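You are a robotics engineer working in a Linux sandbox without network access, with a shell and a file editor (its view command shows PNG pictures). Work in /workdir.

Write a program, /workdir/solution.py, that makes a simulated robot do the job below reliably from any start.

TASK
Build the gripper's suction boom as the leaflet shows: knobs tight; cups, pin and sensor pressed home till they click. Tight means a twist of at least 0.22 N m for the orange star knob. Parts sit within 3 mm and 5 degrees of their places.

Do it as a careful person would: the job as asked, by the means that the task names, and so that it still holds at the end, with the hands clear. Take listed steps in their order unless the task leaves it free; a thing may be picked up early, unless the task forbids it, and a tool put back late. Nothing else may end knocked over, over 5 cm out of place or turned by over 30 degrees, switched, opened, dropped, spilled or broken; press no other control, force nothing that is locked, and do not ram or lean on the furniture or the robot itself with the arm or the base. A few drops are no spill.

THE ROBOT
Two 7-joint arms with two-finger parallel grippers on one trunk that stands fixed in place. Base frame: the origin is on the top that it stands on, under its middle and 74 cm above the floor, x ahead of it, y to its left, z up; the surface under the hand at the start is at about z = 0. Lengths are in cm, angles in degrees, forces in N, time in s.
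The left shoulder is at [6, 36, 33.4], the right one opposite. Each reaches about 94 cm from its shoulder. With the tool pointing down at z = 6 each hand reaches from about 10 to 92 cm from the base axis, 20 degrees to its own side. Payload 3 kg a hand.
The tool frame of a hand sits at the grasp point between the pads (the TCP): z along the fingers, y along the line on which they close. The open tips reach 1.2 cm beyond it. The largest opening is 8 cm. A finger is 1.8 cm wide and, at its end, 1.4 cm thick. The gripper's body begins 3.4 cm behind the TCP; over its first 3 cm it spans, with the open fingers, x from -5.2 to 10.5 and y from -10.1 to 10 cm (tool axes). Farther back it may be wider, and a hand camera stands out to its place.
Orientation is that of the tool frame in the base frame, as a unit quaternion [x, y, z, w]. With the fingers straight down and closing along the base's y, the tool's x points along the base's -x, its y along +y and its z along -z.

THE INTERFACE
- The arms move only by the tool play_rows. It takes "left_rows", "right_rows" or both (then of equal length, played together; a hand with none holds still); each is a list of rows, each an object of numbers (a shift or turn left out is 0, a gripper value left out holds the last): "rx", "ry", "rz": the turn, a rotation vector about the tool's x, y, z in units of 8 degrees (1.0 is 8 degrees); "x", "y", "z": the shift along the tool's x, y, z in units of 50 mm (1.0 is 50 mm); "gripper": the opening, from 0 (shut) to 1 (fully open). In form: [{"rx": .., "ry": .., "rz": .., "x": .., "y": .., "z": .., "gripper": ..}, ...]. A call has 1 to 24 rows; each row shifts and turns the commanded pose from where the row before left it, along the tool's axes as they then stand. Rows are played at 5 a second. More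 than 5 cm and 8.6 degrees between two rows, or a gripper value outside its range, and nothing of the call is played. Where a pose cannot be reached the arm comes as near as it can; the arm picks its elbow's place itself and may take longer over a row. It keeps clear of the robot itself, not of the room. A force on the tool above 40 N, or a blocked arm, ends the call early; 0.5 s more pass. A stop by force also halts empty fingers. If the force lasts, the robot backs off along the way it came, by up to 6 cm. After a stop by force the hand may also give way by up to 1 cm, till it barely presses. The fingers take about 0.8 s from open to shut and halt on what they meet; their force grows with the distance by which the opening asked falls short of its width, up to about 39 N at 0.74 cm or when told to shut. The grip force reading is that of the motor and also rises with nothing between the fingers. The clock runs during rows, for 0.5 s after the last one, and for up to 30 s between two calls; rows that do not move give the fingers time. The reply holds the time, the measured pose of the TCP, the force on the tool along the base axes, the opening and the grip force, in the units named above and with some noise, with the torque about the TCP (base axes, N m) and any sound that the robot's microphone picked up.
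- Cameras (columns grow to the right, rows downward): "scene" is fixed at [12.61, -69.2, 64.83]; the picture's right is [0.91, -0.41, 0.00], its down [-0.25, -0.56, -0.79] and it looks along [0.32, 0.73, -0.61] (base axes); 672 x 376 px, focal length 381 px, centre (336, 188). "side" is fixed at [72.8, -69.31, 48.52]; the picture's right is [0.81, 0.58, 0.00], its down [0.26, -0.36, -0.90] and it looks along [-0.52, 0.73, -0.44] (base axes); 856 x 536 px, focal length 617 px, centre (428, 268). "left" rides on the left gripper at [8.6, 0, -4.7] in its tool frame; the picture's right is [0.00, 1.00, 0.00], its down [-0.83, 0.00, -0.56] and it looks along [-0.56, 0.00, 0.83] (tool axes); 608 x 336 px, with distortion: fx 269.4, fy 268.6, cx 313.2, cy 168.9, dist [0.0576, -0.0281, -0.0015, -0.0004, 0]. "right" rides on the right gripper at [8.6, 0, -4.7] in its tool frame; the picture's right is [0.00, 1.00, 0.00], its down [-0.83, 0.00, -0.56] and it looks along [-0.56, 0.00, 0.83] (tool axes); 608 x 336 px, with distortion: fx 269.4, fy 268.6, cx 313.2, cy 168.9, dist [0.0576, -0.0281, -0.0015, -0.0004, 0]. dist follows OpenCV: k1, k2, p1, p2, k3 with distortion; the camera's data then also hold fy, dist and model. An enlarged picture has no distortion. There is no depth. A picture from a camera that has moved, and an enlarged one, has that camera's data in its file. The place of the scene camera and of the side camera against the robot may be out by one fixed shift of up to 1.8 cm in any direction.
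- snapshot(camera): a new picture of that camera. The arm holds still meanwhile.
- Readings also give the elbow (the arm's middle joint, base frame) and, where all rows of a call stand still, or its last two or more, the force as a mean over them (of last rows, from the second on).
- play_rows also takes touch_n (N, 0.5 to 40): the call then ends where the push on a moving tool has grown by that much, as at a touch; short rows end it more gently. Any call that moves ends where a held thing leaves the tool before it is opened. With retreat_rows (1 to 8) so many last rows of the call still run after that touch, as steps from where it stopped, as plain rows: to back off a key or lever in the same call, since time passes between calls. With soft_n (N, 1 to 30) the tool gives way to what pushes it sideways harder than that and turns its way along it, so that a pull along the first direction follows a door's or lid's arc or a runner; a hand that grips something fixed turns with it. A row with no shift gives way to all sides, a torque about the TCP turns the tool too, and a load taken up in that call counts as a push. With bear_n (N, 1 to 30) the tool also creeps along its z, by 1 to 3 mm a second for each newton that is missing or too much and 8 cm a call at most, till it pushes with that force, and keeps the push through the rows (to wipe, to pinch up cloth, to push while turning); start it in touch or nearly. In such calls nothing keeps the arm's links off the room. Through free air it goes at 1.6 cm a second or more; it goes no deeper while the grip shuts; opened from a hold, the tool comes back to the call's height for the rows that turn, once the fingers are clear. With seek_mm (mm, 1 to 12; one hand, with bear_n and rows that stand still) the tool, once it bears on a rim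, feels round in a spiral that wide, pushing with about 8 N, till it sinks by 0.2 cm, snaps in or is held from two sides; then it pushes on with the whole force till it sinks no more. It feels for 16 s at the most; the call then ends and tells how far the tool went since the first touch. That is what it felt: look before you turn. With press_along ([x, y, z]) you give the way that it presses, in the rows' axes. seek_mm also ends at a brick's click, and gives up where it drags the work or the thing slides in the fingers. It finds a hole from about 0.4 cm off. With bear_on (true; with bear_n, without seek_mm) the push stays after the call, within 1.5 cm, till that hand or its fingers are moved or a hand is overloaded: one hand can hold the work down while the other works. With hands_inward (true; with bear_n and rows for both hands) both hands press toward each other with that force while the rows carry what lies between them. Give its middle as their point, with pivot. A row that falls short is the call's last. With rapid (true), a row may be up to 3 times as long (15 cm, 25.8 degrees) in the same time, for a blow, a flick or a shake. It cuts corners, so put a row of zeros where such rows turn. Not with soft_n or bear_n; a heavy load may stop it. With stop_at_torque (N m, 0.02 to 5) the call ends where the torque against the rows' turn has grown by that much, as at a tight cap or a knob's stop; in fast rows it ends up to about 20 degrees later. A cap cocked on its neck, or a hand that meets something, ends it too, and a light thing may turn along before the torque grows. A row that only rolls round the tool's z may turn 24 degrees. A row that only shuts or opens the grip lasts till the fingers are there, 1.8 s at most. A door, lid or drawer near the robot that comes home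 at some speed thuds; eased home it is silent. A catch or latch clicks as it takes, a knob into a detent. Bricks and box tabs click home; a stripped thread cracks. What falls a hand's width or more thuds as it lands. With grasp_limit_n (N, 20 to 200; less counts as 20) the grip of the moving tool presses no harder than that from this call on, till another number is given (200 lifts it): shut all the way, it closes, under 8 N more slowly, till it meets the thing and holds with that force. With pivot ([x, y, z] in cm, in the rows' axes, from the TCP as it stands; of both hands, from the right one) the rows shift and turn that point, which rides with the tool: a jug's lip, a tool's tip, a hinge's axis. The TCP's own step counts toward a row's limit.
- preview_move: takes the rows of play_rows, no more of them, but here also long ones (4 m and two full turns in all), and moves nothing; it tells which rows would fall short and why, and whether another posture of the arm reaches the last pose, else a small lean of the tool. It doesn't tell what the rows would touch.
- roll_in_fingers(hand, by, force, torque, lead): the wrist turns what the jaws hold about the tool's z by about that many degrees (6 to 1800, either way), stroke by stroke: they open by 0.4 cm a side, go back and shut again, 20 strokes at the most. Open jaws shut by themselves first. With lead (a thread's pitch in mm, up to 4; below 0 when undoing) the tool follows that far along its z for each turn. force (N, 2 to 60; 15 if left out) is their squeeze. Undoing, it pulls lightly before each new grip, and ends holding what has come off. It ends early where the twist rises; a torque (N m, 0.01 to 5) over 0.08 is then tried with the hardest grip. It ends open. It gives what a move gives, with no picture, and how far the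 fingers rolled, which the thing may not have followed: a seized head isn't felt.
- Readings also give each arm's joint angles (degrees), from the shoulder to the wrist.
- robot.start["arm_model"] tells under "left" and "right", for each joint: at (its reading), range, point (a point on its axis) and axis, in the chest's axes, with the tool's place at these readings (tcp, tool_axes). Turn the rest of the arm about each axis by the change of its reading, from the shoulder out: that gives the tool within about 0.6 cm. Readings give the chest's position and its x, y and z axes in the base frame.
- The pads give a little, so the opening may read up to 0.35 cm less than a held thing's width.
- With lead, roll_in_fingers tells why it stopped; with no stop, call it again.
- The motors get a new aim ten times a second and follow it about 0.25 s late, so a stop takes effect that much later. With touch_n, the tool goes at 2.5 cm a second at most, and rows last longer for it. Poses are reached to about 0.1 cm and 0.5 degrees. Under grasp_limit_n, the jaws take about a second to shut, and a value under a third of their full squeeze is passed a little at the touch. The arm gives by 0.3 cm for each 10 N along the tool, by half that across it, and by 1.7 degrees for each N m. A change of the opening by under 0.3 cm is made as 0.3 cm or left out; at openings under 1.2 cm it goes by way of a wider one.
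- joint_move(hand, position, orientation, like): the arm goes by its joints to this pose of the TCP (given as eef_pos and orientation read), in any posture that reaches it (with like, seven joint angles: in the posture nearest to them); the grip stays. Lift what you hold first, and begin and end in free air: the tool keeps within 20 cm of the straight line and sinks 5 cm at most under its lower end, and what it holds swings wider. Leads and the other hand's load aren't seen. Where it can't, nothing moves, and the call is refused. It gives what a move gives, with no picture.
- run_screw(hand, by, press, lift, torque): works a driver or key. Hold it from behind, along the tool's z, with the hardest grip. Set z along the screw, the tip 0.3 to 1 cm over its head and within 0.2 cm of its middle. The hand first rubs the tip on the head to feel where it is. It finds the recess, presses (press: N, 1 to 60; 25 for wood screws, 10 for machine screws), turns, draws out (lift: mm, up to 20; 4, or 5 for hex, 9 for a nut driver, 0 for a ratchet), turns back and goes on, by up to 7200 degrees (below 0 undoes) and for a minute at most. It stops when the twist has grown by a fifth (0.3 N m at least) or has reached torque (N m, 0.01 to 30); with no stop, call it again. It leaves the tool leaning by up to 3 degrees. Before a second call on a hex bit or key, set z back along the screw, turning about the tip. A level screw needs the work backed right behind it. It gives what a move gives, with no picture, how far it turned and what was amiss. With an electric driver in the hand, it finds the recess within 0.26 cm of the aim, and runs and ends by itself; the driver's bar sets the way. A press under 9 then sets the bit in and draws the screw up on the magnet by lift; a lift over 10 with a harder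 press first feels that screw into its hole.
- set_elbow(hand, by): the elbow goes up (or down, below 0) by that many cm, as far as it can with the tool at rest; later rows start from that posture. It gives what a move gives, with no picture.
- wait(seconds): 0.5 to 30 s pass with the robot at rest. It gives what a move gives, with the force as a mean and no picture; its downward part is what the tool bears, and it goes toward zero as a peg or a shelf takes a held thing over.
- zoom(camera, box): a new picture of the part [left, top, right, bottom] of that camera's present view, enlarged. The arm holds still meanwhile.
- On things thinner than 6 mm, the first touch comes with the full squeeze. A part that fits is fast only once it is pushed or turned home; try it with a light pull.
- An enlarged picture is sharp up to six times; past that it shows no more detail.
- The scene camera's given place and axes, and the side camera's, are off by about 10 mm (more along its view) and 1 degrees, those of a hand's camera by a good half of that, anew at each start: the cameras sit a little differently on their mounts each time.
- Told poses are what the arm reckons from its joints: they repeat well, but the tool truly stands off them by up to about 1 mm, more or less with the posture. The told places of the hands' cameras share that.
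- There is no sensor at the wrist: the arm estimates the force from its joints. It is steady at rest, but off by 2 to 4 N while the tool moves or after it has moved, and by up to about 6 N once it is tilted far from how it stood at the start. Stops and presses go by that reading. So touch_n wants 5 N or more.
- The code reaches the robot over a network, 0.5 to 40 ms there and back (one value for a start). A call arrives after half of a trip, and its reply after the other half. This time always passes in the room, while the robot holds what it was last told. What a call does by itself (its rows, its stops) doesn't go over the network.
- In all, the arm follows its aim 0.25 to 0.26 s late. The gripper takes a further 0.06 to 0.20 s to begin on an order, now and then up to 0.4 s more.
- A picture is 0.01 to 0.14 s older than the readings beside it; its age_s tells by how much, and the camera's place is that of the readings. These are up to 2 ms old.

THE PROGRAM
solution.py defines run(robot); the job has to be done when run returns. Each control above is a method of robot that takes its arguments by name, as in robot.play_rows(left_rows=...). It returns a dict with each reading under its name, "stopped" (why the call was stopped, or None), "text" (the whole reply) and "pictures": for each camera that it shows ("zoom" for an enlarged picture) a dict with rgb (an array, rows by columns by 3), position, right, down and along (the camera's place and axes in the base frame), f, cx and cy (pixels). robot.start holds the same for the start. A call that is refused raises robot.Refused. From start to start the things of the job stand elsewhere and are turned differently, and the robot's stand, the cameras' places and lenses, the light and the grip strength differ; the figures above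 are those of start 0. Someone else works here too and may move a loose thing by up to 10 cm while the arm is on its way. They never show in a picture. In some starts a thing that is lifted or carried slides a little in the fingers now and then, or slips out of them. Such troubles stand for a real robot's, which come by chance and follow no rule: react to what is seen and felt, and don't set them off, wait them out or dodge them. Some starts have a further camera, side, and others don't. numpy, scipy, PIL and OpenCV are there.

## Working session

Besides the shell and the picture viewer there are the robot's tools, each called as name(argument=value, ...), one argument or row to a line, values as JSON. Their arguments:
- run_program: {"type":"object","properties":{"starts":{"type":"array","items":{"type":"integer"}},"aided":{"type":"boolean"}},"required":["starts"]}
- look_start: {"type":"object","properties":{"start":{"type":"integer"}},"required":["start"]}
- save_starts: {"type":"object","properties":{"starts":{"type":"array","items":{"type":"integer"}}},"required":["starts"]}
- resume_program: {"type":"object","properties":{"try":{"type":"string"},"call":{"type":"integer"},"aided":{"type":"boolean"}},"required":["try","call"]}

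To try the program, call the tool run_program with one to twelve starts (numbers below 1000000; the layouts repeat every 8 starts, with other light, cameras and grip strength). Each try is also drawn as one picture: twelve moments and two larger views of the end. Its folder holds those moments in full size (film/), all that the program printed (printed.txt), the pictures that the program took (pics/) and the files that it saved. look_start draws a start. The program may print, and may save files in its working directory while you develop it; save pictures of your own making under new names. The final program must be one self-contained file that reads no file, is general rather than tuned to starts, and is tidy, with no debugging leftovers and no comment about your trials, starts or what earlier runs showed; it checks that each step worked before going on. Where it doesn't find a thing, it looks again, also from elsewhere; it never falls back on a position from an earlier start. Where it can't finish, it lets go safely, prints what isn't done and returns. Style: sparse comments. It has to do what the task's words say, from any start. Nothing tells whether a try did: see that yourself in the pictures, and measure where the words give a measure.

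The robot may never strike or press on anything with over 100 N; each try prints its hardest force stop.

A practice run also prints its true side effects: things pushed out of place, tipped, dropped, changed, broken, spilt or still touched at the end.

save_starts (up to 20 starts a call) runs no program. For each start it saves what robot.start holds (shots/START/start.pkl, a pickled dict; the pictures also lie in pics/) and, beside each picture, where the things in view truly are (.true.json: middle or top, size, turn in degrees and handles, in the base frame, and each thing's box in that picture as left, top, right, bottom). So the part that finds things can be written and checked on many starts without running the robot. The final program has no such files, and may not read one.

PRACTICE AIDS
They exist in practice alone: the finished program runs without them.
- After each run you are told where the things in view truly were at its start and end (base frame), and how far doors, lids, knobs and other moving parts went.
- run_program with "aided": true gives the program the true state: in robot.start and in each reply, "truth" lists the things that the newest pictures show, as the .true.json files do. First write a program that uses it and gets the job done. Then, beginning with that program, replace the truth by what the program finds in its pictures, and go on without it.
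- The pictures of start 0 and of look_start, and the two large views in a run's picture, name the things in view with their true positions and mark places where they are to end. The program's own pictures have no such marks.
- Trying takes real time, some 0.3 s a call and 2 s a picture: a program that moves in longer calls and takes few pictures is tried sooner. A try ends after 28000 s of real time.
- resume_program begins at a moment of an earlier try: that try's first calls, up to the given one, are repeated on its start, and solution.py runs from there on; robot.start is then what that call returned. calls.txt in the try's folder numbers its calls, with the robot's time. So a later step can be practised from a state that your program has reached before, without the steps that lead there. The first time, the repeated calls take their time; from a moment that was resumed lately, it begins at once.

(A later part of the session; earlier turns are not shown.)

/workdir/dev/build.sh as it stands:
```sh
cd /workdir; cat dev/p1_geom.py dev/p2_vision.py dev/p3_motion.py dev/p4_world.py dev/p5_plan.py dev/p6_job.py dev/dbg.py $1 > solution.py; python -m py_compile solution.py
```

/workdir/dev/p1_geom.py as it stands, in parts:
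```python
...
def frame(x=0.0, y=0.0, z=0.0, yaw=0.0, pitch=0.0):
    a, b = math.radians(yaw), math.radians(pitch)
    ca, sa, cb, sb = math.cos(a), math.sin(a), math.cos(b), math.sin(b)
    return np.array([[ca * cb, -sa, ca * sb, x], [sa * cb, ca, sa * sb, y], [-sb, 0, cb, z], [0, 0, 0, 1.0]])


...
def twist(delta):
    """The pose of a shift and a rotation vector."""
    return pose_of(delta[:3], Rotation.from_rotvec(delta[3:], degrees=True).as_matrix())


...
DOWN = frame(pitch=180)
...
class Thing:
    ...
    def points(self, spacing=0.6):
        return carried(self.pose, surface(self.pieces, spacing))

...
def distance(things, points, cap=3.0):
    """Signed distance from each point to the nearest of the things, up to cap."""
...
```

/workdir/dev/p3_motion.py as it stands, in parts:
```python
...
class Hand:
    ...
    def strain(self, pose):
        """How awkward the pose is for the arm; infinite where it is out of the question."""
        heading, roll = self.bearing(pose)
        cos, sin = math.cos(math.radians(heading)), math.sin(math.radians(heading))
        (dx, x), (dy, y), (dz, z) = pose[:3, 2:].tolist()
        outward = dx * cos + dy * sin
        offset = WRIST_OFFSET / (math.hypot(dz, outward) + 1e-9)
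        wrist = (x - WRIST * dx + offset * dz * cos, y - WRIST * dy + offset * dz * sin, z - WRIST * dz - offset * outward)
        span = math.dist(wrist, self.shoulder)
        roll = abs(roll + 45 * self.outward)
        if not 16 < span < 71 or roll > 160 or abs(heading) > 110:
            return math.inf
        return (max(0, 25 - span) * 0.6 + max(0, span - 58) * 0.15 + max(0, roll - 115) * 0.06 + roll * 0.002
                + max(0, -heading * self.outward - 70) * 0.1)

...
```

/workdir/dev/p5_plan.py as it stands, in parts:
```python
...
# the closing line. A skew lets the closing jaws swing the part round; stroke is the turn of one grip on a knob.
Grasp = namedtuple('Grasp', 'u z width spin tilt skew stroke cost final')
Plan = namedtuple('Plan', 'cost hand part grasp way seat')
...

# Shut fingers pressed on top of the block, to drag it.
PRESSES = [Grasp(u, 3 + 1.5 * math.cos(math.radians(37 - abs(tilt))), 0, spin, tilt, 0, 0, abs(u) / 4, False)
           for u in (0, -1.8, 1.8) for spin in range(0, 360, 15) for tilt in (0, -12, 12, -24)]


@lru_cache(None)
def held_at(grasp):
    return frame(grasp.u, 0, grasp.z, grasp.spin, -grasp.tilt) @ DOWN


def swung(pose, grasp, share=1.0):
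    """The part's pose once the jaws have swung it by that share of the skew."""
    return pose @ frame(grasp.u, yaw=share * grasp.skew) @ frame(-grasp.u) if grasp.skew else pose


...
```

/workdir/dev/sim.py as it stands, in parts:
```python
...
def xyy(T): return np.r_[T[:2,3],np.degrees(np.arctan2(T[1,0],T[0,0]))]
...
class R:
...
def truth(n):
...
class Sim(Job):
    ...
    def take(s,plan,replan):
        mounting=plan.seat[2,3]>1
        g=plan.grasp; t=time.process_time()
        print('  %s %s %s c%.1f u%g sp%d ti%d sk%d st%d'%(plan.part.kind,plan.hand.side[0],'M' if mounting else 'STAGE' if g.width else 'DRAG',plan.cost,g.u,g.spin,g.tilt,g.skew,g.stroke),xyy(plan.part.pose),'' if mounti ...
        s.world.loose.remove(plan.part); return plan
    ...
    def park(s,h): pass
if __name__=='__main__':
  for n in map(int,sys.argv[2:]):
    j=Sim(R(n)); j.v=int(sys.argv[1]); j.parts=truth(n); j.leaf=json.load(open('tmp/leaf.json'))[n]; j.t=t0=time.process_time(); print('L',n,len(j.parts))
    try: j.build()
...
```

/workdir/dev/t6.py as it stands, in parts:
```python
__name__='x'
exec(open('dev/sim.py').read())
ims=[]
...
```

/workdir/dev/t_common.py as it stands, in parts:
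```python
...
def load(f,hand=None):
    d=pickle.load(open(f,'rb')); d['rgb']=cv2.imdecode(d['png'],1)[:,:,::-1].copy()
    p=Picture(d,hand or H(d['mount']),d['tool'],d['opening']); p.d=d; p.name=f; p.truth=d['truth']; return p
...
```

```bash
cd /workdir; python - <<'E'
s=open('dev/p5_plan.py').read()
s=s.replace("'u z width spin tilt skew stroke cost final')","'u z width spin tilt skew stroke cost final roll', defaults=(0,))")
a=s.index("# Shut fingers"); b=s.index("def swung")
s=s[:a]+'''# Shut fingers pressed on top of the block, to drag it.
PRESSES = [Grasp(u, 3.0, 0, spin, tilt, 0, 0, abs(u) / 4, False, roll)
           for u in (0, -1.9, 1.9) for spin in range(0, 360, 15) for tilt in (0, -12, -24) for roll in (0, -14, 14)]


@lru_cache(None)
def held_at(grasp):
    pose = frame(grasp.u, 0, grasp.z, grasp.spin, -grasp.tilt) @ twist([0, 0, 0, grasp.roll, 0, 0]) @ DOWN
    if grasp.width:
        return pose
    return pose @ frame(0.9 * np.sign(pose[2, 0].round(3)), 1.4 * np.sign(pose[2, 1].round(3)), -1.2)


'''+s[b:]
open('dev/p5_plan.py','w').write(s)
s=open('dev/sim.py').read()
s=s.replace("sk%d st%d'%","sk%d st%d ro%d'%").replace("g.skew,g.stroke)","g.skew,g.stroke,g.roll)")
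s=s.replace("if __name__=='__main__':","""def random_layout(n):
    rng=np.random.default_rng(n); U=rng.uniform
    dx,dy=rng.choice([0,0,0,-5,5]),rng.choice([-10,-5,0,0,5,10,15]); O=frame(dx,dy)
    P=[Thing('pin',O@frame(26,-37,.5)),Thing('sensor',O@frame(32,-37,.5))]+[Thing('cup',O@frame(43,y,.8)) for y in(-19,-27,-35)]
    leaf=(U(50.5,55.5)+dx,U(-5,15)+dy,U(-4,12))
    F=[Thing('boom',O@frame(30,3)),Thing('rack',O@frame(29,-37)),Thing('leaflet',frame(*leaf[:2],.3,leaf[2],30)),Thing('base',frame(6,36)),Thing('base',frame(6,-36))]
    for k,c,xs,ys,a in(('block',1,(16,33),(-29,-23),25),('arm',3,(14,39),(28,50),35),('spring',3,(34,51),(24,46),0),('knob',4,(33.5,47),(-8,24),30)):
        while sum(t.kind==k for t in P)<c:
            t=Thing(k,O@frame(U(*xs),U(*ys),0,U(-a,a))); q=t.points(); 
            if min(distance(P+F,q*(1,1,0)+(0,0,z)).min() for z in (0.3,2,4))>(0.1 if k=='block' else .4) and distance(P[5:],q,9.).min()>1.8: P.append(t)
    return P,leaf
if __name__=='__main__':""")
s=s.replace("j=Sim(R(n)); j.v=int(sys.argv[1]); j.parts=truth(n); j.leaf=json.load(open('tmp/leaf.json'))[n];","j=Sim(R(0)); j.v=int(sys.argv[1]); j.parts,j.leaf=(truth(n),json.load(open('tmp/leaf.json'))[n]) if n<8 else random_layout(n);")
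s=s.replace("print('L',n,len(j.parts))","print('L',n,[xyy(t.pose)[:2]-(26,-37) for t in j.parts if t.kind=='pin'][0],[xyy(t.pose) for t in j.parts if t.kind=='block'][0])")
open('dev/sim.py','w').write(s)
s=open('dev/p3_motion.py').read()
s=s.replace("if not 16 < span < 71","if not 16.5 < span < 71").replace("max(0, 25 - span) * 0.6","max(0, 23 - span) * 0.6")
open('dev/p3_motion.py','w').write(s)
E
export OMP_NUM_THREADS=1 OPENBLAS_NUM_THREADS=1; (timeout 500 python -u dev/sim.py 0 0 1 2 3 8 9 10 11 12 13 > tmp/s0.txt 2>&1 & timeout 500 python -u dev/sim.py 0 4 5 6 7 14 15 16 17 18 19 > tmp/s1.txt 2>&1; wait); cat tmp/s0.txt tmp/s1.txt | grep -E '^L|block|FAIL' | cut -c1-110
```

```text
L 0 [0. 0.] [ 26.  -28.3  -1. ]
  block l DRAG c9.1 u1.9 sp270 ti-12 sk0 st0 ro-14 [ 26.  -28.3  -1. ] [ 23.  -25.7  -1. ] 3s
  block l M c3.3 u0 sp180 ti0 sk0 st0 ro0 [ 23.  -25.7  -1. ]  0s
L 1 [-5. 15.] [ 24.  -10.5 -24. ]
  block l DRAG c6.3 u0 sp285 ti-12 sk0 st0 ro0 [ 24.  -10.5 -24. ] [ 16.   -9.9 -24. ] 3s
  block r M c3.3 u0 sp180 ti-12 sk0 st0 ro0 [ 16.   -9.9 -24. ]  0s
L 2 [0. 0.] [ 28.7 -28.5   5. ]
  block l DRAG c10.8 u1.9 sp240 ti-12 sk0 st0 ro0 [ 28.7 -28.5   5. ] [ 32.7 -28.2   5. ] 3s
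  block r STAGE c7.0 u5.3 sp0 ti0 sk0 st0 ro0 [ 32.7 -28.2   5. ] [16.  9. 90.] 5s
  block l M c1.6 u3.5 sp180 ti-24 sk0 st0 ro0 [16.  9. 90.]  0s
L 3 [ 0. 10.] [ 15.3 -15.1 -15. ]
  block l M c4.2 u0 sp180 ti12 sk15 st0 ro0 [ 15.3 -15.1 -15. ]  1s
L 8 [-5.  0.] [ 25.8 -26.7  -3.1]
  block l STAGE c10.3 u5.3 sp0 ti-12 sk0 st0 ro0 [ 25.8 -26.7  -3.1] [27. 43.  0.] 5s
  block l M c2.4 u5.3 sp0 ti-45 sk0 st0 ro0 [27. 43.  0.]  0s
  FAILED the pin could not be mounted
L 9 [ 0. 15.] [ 31.6 -13.8  -3.1]
  block r STAGE c5.7 u5.3 sp0 ti0 sk0 st0 ro0 [ 31.6 -13.8  -3.1] [ 14. -12.  60.] 6s
  block r M c2.7 u-3.5 sp0 ti-24 sk0 st0 ro0 [ 14. -12.  60.]  0s
L 10 [-5. 15.] [ 19.7 -13.2   9.5]
  block l DRAG c6.2 u1.9 sp240 ti-12 sk0 st0 ro14 [ 19.7 -13.2   9.5] [ 17.2 -10.1   9.5] 8s
  block r M c3.3 u0 sp0 ti-12 sk0 st0 ro0 [ 17.2 -10.1   9.5]  0s
L 11 [  0. -10.] [ 27.4 -35.9  15.8]
  block r DRAG c21.2 u1.9 sp240 ti-24 sk0 st0 ro-14 [ 27.4 -35.9  15.8] [ 32.9 -38.4  15.8] 1s
  block r STAGE c8.6 u5.3 sp0 ti0 sk-15 st0 ro0 [ 32.9 -38.4  15.8] [  46.   23. -150.] 5s
  block l M c1.1 u0 sp180 ti0 sk0 st0 ro0 [  46.   23. -150.]  0s
L 12 [-5. -5.] [ 26.9 -30.1  18.6]
  block l DRAG c15.1 u1.9 sp285 ti-12 sk0 st0 ro0 [ 26.9 -30.1  18.6] [ 28.8 -33.6  18.6] 2s
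  block r DRAG c11.4 u1.9 sp330 ti-24 sk0 st0 ro-14 [ 28.8 -33.6  18.6] [ 27.8 -35.3  18.6] 4s
  block r DRAG c11.3 u1.9 sp330 ti-24 sk0 st0 ro-14 [ 27.8 -35.3  18.6] [ 28.8 -33.6  18.6] 3s
  block r DRAG c11.4 u1.9 sp330 ti-24 sk0 st0 ro-14 [ 28.8 -33.6  18.6] [ 27.8 -35.3  18.6] 4s
  block r DRAG c11.3 u1.9 sp330 ti-24 sk0 st0 ro-14 [ 27.8 -35.3  18.6] [ 28.8 -33.6  18.6] 3s
  block r DRAG c11.4 u1.9 sp330 ti-24 sk0 st0 ro-14 [ 28.8 -33.6  18.6] [ 27.8 -35.3  18.6] 3s
  block r DRAG c11.3 u1.9 sp330 ti-24 sk0 st0 ro-14 [ 27.8 -35.3  18.6] [ 28.8 -33.6  18.6] 3s
  block r DRAG c11.4 u1.9 sp330 ti-24 sk0 st0 ro-14 [ 28.8 -33.6  18.6] [ 27.8 -35.3  18.6] 4s
  FAILED the block on stud 2 could not be mounted
L 13 [ 5. 15.] [22.3 -8.3  5.7]
  block r M c1.2 u0 sp0 ti0 sk0 st0 ro0 [22.3 -8.3  5.7]  0s
L 4 [0. 5.] [ 26.1 -22.2 -21. ]
  block l DRAG c6.1 u0 sp270 ti-12 sk0 st0 ro0 [ 26.1 -22.2 -21. ] [ 26.5 -20.2 -21. ] 7s
  block r M c4.4 u-5.3 sp180 ti-45 sk0 st0 ro0 [ 26.5 -20.2 -21. ]  0s
L 5 [  0. -10.] [ 28.1 -38.5  -6. ]
  block r DRAG c13.0 u-1.9 sp300 ti-24 sk0 st0 ro-14 [ 28.1 -38.5  -6. ] [ 32.  -37.5  -6. ] 2s
  block r STAGE c7.4 u5.3 sp0 ti0 sk0 st0 ro0 [ 32.  -37.5  -6. ] [14. -7.  0.] 4s
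  block r M c2.1 u0 sp180 ti0 sk0 st0 ro0 [14. -7.  0.]  0s
L 6 [  0. -10.] [ 32.3 -33.4   2. ]
  block r DRAG c10.4 u1.9 sp300 ti-24 sk0 st0 ro0 [ 32.3 -33.4   2. ] [ 34.4 -36.8   2. ] 2s
  block l M c6.0 u3.5 sp180 ti-12 sk0 st0 ro0 [ 34.4 -36.8   2. ]  4s
L 7 [0. 0.] [ 28.5 -27.2  22. ]
  FAILED the block on stud 2 could not be mounted
L 14 [ 0. 10.] [ 26.9 -15.7  13.1]
  block l DRAG c4.9 u0 sp225 ti-12 sk0 st0 ro0 [ 26.9 -15.7  13.1] [ 22.9 -15.2  13.1] 6s
  block r M c2.9 u-3.5 sp0 ti-24 sk0 st0 ro0 [ 22.9 -15.2  13.1]  0s
L 15 [5. 5.] [ 30.7 -23.1  10.9]
  block l DRAG c4.6 u0 sp255 ti-12 sk0 st0 ro0 [ 30.7 -23.1  10.9] [ 24.8 -24.3  10.9] 7s
  block l M c2.0 u0 sp180 ti0 sk0 st0 ro0 [ 24.8 -24.3  10.9]  0s
L 16 [0. 0.] [ 26.6 -28.9  18.7]
  block r M c9.1 u0 sp0 ti-12 sk30 st0 ro0 [ 26.6 -28.9  18.7]  4s
L 17 [-5. 10.] [ 14.7 -16.7  -3.6]
  block r M c8.0 u-3.5 sp0 ti-35 sk30 st0 ro0 [ 14.7 -16.7  -3.6]  8s
L 18 [5. 0.] [ 37.5 -25.6   7.2]
  block r DRAG c9.1 u0 sp300 ti-12 sk0 st0 ro0 [ 37.5 -25.6   7.2] [ 38.7 -27.2   7.2] 2s
  block r STAGE c5.9 u5.3 sp0 ti0 sk0 st0 ro0 [ 38.7 -27.2   7.2] [19. -9. 60.] 5s
  block l M c1.4 u0 sp180 ti0 sk0 st0 ro0 [19. -9. 60.]  0s
L 19 [0. 0.] [ 25.2 -27.1  20.8]
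  FAILED the block on stud 2 could not be mounted
```

```bash
cd /workdir; ls -la dev; wc -l dev/*.py; cat dev/build.sh; cat dev/p1_geom.py
```

```text
total 176
drwxr-xr-x  2 agent agent  4096 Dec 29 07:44 .
drwxr-xr-x 10 agent agent  4096 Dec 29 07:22 ..
-rw-r--r--  1 agent agent  5032 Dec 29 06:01 base.py
-rw-r--r--  1 agent agent   173 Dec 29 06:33 build.sh
-rw-r--r--  1 agent agent  1593 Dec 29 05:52 cal0.py
-rw-r--r--  1 agent agent  1554 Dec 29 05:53 cal1.py
-rw-r--r--  1 agent agent  3763 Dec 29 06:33 dbg.py
-rw-r--r--  1 agent agent   144 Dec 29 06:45 lg.sh
-rw-r--r--  1 agent agent   969 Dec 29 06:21 m1.py
-rw-r--r--  1 agent agent  1451 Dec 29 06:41 m2.py
-rw-r--r--  1 agent agent  1002 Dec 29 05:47 mont.py
-rw-r--r--  1 agent agent 10914 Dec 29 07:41 p1_geom.py
-rw-r--r--  1 agent agent 14056 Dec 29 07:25 p2_vision.py
-rw-r--r--  1 agent agent  7532 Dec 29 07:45 p3_motion.py
-rw-r--r--  1 agent agent  7447 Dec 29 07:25 p4_world.py
-rw-r--r--  1 agent agent 12438 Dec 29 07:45 p5_plan.py
-rw-r--r--  1 agent agent 19164 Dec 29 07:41 p6_job.py
-rw-r--r--  1 agent agent  1251 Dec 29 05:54 rect.py
-rw-r--r--  1 agent agent  3791 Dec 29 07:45 sim.py
-rw-r--r--  1 agent agent  1205 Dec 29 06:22 t1.py
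-rw-r--r--  1 agent agent  1209 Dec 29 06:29 t2.py
-rw-r--r--  1 agent agent   409 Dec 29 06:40 t3.py
-rw-r--r--  1 agent agent   854 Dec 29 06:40 t4.py
-rw-r--r--  1 agent agent   637 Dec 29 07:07 t5.py
-rw-r--r--  1 agent agent  1260 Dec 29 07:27 t6.py
-rw-r--r--  1 agent agent  2180 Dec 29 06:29 t_common.py
-rw-r--r--  1 agent agent   549 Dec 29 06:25 x1.py
-rw-r--r--  1 agent agent  1865 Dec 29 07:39 x2.py
-rw-r--r--  1 agent agent  1498 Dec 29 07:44 x3.py
   119 dev/base.py
    32 dev/cal0.py
    36 dev/cal1.py
    62 dev/dbg.py
    17 dev/m1.py
    21 dev/m2.py
    23 dev/mont.py
   268 dev/p1_geom.py
   269 dev/p2_vision.py
   154 dev/p3_motion.py
   161 dev/p4_world.py
   255 dev/p5_plan.py
   396 dev/p6_job.py
    19 dev/rect.py
    55 dev/sim.py
    14 dev/t1.py
    19 dev/t2.py
     8 dev/t3.py
    10 dev/t4.py
    12 dev/t5.py
    25 dev/t6.py
    40 dev/t_common.py
    12 dev/x1.py
    30 dev/x2.py
    27 dev/x3.py
  2084 total
cd /workdir; cat dev/p1_geom.py dev/p2_vision.py dev/p3_motion.py dev/p4_world.py dev/p5_plan.py dev/p6_job.py dev/dbg.py $1 > solution.py; python -m py_compile solution.py
"""Builds the suction boom: arms and block on the studs, then knobs, springs, cups, sensor and pin.

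Lengths are in cm and angles in degrees. Poses are 4 x 4 matrices in the base frame.
"""
import heapq
import math
from collections import namedtuple
from functools import cached_property, lru_cache
from itertools import islice

import cv2
import numpy as np
from scipy.optimize import least_squares
from scipy.spatial import ConvexHull
from scipy.spatial.transform import Rotation


class Trouble(Exception):
    """A step did not work out."""


# ---------------------------------------------------------------- poses

def frame(x=0.0, y=0.0, z=0.0, yaw=0.0, pitch=0.0):
    a, b = math.radians(yaw), math.radians(pitch)
    ca, sa, cb, sb = math.cos(a), math.sin(a), math.cos(b), math.sin(b)
    return np.array([[ca * cb, -sa, ca * sb, x], [sa * cb, ca, sa * sb, y], [-sb, 0, cb, z], [0, 0, 0, 1.0]])


def pose_of(position, axes):
    pose = np.eye(4)
    pose[:3, :3], pose[:3, 3] = axes, position
    return pose


def twist(delta):
    """The pose of a shift and a rotation vector."""
    return pose_of(delta[:3], Rotation.from_rotvec(delta[3:], degrees=True).as_matrix())


def inverse(pose):
    return pose_of(-pose[:3, :3].T @ pose[:3, 3], pose[:3, :3].T)


def carried(pose, points):
    return np.asarray(points, float) @ pose[:3, :3].T + pose[:3, 3]


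def shifted(pose, x=0.0, y=0.0, z=0.0):
    return frame(x, y, z) @ pose


def turn_between(a, b):
    return Rotation.from_matrix(a[:3, :3].T @ b[:3, :3]).as_rotvec(degrees=True)


def gap(a, b):
    return float(np.linalg.norm(a[:3, 3] - b[:3, 3]))


def lean(pose):
    """Angle between the pose's z axis and the vertical line."""
    return math.degrees(math.acos(min(1.0, abs(pose[2, 2]))))


def wrap(angle):
    return (angle + 180) % 360 - 180


DOWN = frame(pitch=180)


# ---------------------------------------------------------------- shapes

# An upright prism with half sides hu and hv, grown by a radius that runs from r0 to r1.
Piece = namedtuple('Piece', 'u v z0 z1 hu hv r0 r1 lobes colour')


def box(u0, u1, v0, v1, z0, z1, colour=None):
    return Piece((u0 + u1) / 2, (v0 + v1) / 2, z0, z1, (u1 - u0) / 2, (v1 - v0) / 2, 0, 0, 0, colour)


def rod(r0, r1, z0, z1, colour=None, u=0, v=0, lobes=0):
    return Piece(u, v, z0, z1, 0, 0, r0, r1, lobes, colour)


def hole(radius, z, u=0, v=0):
    return rod(radius, radius, z, z, None, u, v)


def saddle(u0, u1, colour):
    return (box(u0, u1, -1.8, 1.8, 1.8, 3.0, colour), box(-2.8, -2.1, -1.8, 1.8, 0, 1.8, colour),
            box(2.1, 2.8, -1.8, 1.8, 0, 1.8, colour), hole(0.52, 3.0))


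PITCH = 2.75
HOLES = [k * PITCH for k in range(-8, 9) if k % 4 != 2]
STUDS = [6 * PITCH, 2 * PITCH, -2 * PITCH, -6 * PITCH]
SHAPES = {
    'boom': (box(-2, 2, -23.5, 23.5, 3, 7, 'grey'), box(-2, 2, 23.5, 24.3, 3, 7, 'orange'),
             box(-3.4, 3.4, -24.5, -23.5, 1.6, 8.4, 'black'),
             *(box(-3, 3, v - 1.6, v + 1.6, 0, 5.3, 'blue') for v in (-21, 21)),
             *(box(-5, 5, v - 1.3, v + 1.3, 0, 0.8, 'blue') for v in (-21, 21)),
             *(rod(0.4, 0.4, 7, 9, v=v) for v in STUDS), *(hole(0.35, 7, v=v) for v in HOLES)),
    'leaflet': (box(0, 0.4, -21, 21, 0, 30, 'grey'),),
    'rack': (box(-5, 5, -1.6, 1.6, 0, 1.6, 'grey'), box(-1.1, 1.1, -3.8, 3.8, 0, 0.4, 'grey')),
    'strip': (box(-1.5, 1.5, -5, 5, 0, 0.8),),
    'arm': (*saddle(-2.8, 6.55, 'black'), rod(0.6, 0.6, 3, 6.3, u=5), rod(0.38, 0.36, 6.3, 7.3, 'yellow', u=5),
            box(6.55, 7.4, -0.45, 0.45, 2.0, 2.8)),
    'block': (*saddle(-6.4, 6.4, 'red'), hole(0.6, 3.0, u=-5), hole(0.75, 3.0, u=5),
              box(-3.45, -2.35, -1.15, 1.15, 3.0, 3.0, 'grey'), box(2.35, 3.45, -1.4, 1.4, 3.0, 3.0, 'grey')),
    'knob': (rod(0.9, 0.9, 0, 1.2, 'orange'), rod(1.56, 1.56, 1.2, 2.4, 'orange', lobes=0.14)),
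    'spring': (rod(1.0, 1.0, 0, 3.3, 'yellow'), hole(0.65, 3.3)),
    'cup': (rod(1.1, 1.1, 0, 1.5), rod(1.1, 2.1, 1.5, 2.25, 'blue'), rod(2.1, 1.4, 2.25, 2.9, 'blue'),
            rod(1.4, 2.5, 2.9, 4.1, 'blue')),
    'pin': (rod(0.5, 0.5, 0, 1.1), rod(1.0, 1.0, 1.1, 1.7), rod(0.7, 0.7, 1.7, 8.9), rod(0.7, 0.3, 8.9, 10.1)),
    'sensor': (rod(0.65, 0.65, 0, 1.1), rod(1.08, 1.08, 1.1, 1.7), rod(0.9, 0.9, 1.7, 7.0, 'grey'),
               rod(0.85, 0.85, 7.0, 8.1, 'orange')),
    'base': (rod(10, 9, 0, 6), rod(8, 8, 6, 20), rod(8, 13, 20, 26), rod(13, 13, 26, 42)),
    'pole': (rod(6, 6, 0, 70),),
}


FINGER = (box(-0.9, 0.9, 0, 1.4, -1.0, 1.2), box(-1.0, 1.0, 0.8, 2.1, -1.9, -1.0), box(-1.05, 1.05, 1.0, 2.6, -3.4, -1.9))
BODY = (box(-1.6, 1.6, -10.2, 10.2, -5, -3.4), box(-2.1, 2.1, -10.4, 10.4, -7.5, -5),
        box(-3.2, 3.2, -10.4, 10.4, -10.5, -7.5), box(-5.9, -3.6, -1.6, 1.6, -9, -4.5),
        box(7, 11.2, -2.2, 2.2, -8.6, -4.5), box(9, 10.7, -2.2, 2.2, -4.5, -3.5),
        box(2, 7.3, -1, 1, -10, -6.5), rod(5.5, 5.5, -26, -10.5))


def radius_at(piece, z, u, v):
    share = np.clip((z - piece.z0) / max(piece.z1 - piece.z0, 1e-6), 0, 1)
    radius = piece.r0 + (piece.r1 - piece.r0) * share
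    return radius + piece.lobes * np.cos(6 * np.arctan2(v, u)) if piece.lobes else radius


def outside(a, b):
    return np.hypot(np.maximum(a, 0), np.maximum(b, 0)) + np.minimum(np.maximum(a, b), 0)


def piece_distance(piece, points):
    u, v, z = points[..., 0] - piece.u, points[..., 1] - piece.v, points[..., 2]
    flat = outside(np.abs(u) - piece.hu, np.abs(v) - piece.hv) - radius_at(piece, z, u, v)
    return outside(flat, np.maximum(piece.z0 - z, z - piece.z1))


def rim(piece, z, spacing):
    """Points round the piece at height z, and the outline's direction at each."""
    if piece.hu:
        corners = np.array([[1, 1], [-1, 1], [-1, -1], [1, -1], [1, 1]]) * (piece.hu, piece.hv)
        flat, along = [], []
        for a, b in zip(corners, corners[1:]):
            count = math.ceil(np.linalg.norm(b - a) / spacing)
            flat.append(a + np.outer(np.arange(count) + 0.5, b - a) / count)
            along.append(np.tile(b - a, (count, 1)))
        flat, along = np.vstack(flat), np.vstack(along)
    else:
        angles = np.linspace(0, 2 * np.pi, max(8, math.ceil(7 * max(piece.r0, piece.r1) / spacing)), endpoint=False)
        flat = np.c_[np.cos(angles), np.sin(angles)]
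        flat = flat * np.reshape(radius_at(piece, z, *flat.T), (-1, 1))
        along = np.roll(flat, -1, 0) - np.roll(flat, 1, 0)
    level = np.zeros(len(flat))
    return np.c_[flat + (piece.u, piece.v), level + z], np.c_[along, level]


@lru_cache(None)
def skin(piece, spacing):
    """Points all over the piece's surface."""
    reach = max(piece.r0, piece.r1)
    us, vs, zs = (np.linspace(-half, half, math.ceil(2 * half / spacing) + 1)
                  for half in (piece.hu + reach, piece.hv + reach, (piece.z1 - piece.z0) / 2))
    face = np.stack(np.meshgrid(us + piece.u, vs + piece.v, (piece.z0, piece.z1)), -1).reshape(-1, 3)
    walls = [rim(piece, z + (piece.z0 + piece.z1) / 2, spacing)[0] for z in zs]
    return np.vstack([face[piece_distance(piece, face) < 1e-6], *walls])


@lru_cache(None)
def surface(pieces, spacing):
    return np.vstack([skin(piece, spacing) for piece in pieces])


@lru_cache(None)
def bounds(pieces):
    points = surface(pieces, 1.0)
    return points.min(0) - 0.1, points.max(0) + 0.1


def solid_distance(pieces, points):
    return np.min([piece_distance(piece, points) for piece in pieces if piece.z1 > piece.z0], 0)


class Thing:
    def __init__(self, kind, pose, pieces=None):
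        self.kind, self.pose = kind, pose
        self.pieces = pieces or SHAPES[kind]

    def at(self, pose):
        return Thing(self.kind, pose, self.pieces)

    def points(self, spacing=0.6):
        return carried(self.pose, surface(self.pieces, spacing))

    def middle(self):
        return carried(self.pose, surface(self.pieces, 0.6).mean(0))


def fingers(tool, opening):
    return [Thing('finger', tool @ frame(yaw=yaw) @ frame(0, opening / 2), FINGER) for yaw in (0, 180)]


def distance(things, points, cap=3.0):
    """Signed distance from each point to the nearest of the things, up to cap."""
    flat = points.reshape(-1, 3)
    result = np.full(len(flat), cap)
    for thing in things:
        low, high = bounds(thing.pieces)
        local = carried(inverse(thing.pose), flat)
        near = np.flatnonzero(((local > low - cap) & (local < high + cap)).all(1))
        if len(near):
            result[near] = np.minimum(result[near], solid_distance(thing.pieces, local[near]))
    return result.reshape(points.shape[:-1])


def extent(things):
    return max(np.ptp(bounds(thing.pieces), axis=0).max() for thing in things)


FAR = 2.5


@lru_cache(None)
def field(pieces):
    """A grid of distances round the pieces: its corner, step and values, and the corners of the pieces' hull."""
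    low, high = bounds(pieces)
    step = float(np.prod(high - low + 2 * FAR) / 1.5e6) ** (1 / 3)
    axes = [np.arange(a - FAR, b + FAR + step, step, dtype=np.float32) for a, b in zip(low, high)]
    values = np.minimum(solid_distance(pieces, np.stack(np.meshgrid(*axes, indexing='ij'), -1)), FAR)
    points = surface(pieces, 1.5)
    return low - FAR, step, values, points[ConvexHull(points).vertices]


class Obstacles:
    """Points on the things that a hand and its load have to keep clear of."""

    def __init__(self, things):
        self.things = things
        cloud = np.vstack([thing.points(1.2 if thing.kind in ('base', 'pole', 'leaflet') else 0.5) for thing in things])
        self.cloud = np.ascontiguousarray(cloud[np.argsort(cloud[:, 1])].T, np.float32)

    def spare(self, pieces, poses, table=True):
        """The least distance between the pieces at any of the poses and the things or the table."""
        corner, step, values, hull = field(pieces)
        poses = np.asarray(poses, np.float32)
        hull = (hull @ poses[:, :3, :3].transpose(0, 2, 1) + poses[:, None, :3, 3]).reshape(-1, 3)
        low, high = hull.min(0) - FAR, hull.max(0) + FAR
        near = self.cloud[:, slice(*np.searchsorted(self.cloud[1], (low[1], high[1])))]
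        near = near[:, (near[0] > low[0]) & (near[0] < high[0]) & (near[2] > low[2]) & (near[2] < high[2])]
        local = poses[:, :3, :3].transpose(0, 2, 1) @ (near - poses[:, :3, 3:])
        cells = ((local - np.float32(corner[:, None])) / np.float32(step) + 0.5).astype(np.int32)
        cells = np.ravel_multi_index(cells.transpose(1, 0, 2), values.shape, mode='clip')
        return float(values.take(cells).min(initial=min(FAR, low[2] + FAR) if table else FAR))

    def room(self, poses, opening):
        """The least distance that the hand has to spare at these poses, less a margin."""
        poses = np.asarray(poses)
        tips = np.vstack([poses @ finger.pose for finger in fingers(np.eye(4), opening)])
        least = self.spare(FINGER, tips) - 0.15
        return least if least < 0 else min(least, self.spare(BODY, poses) - 0.45)
```

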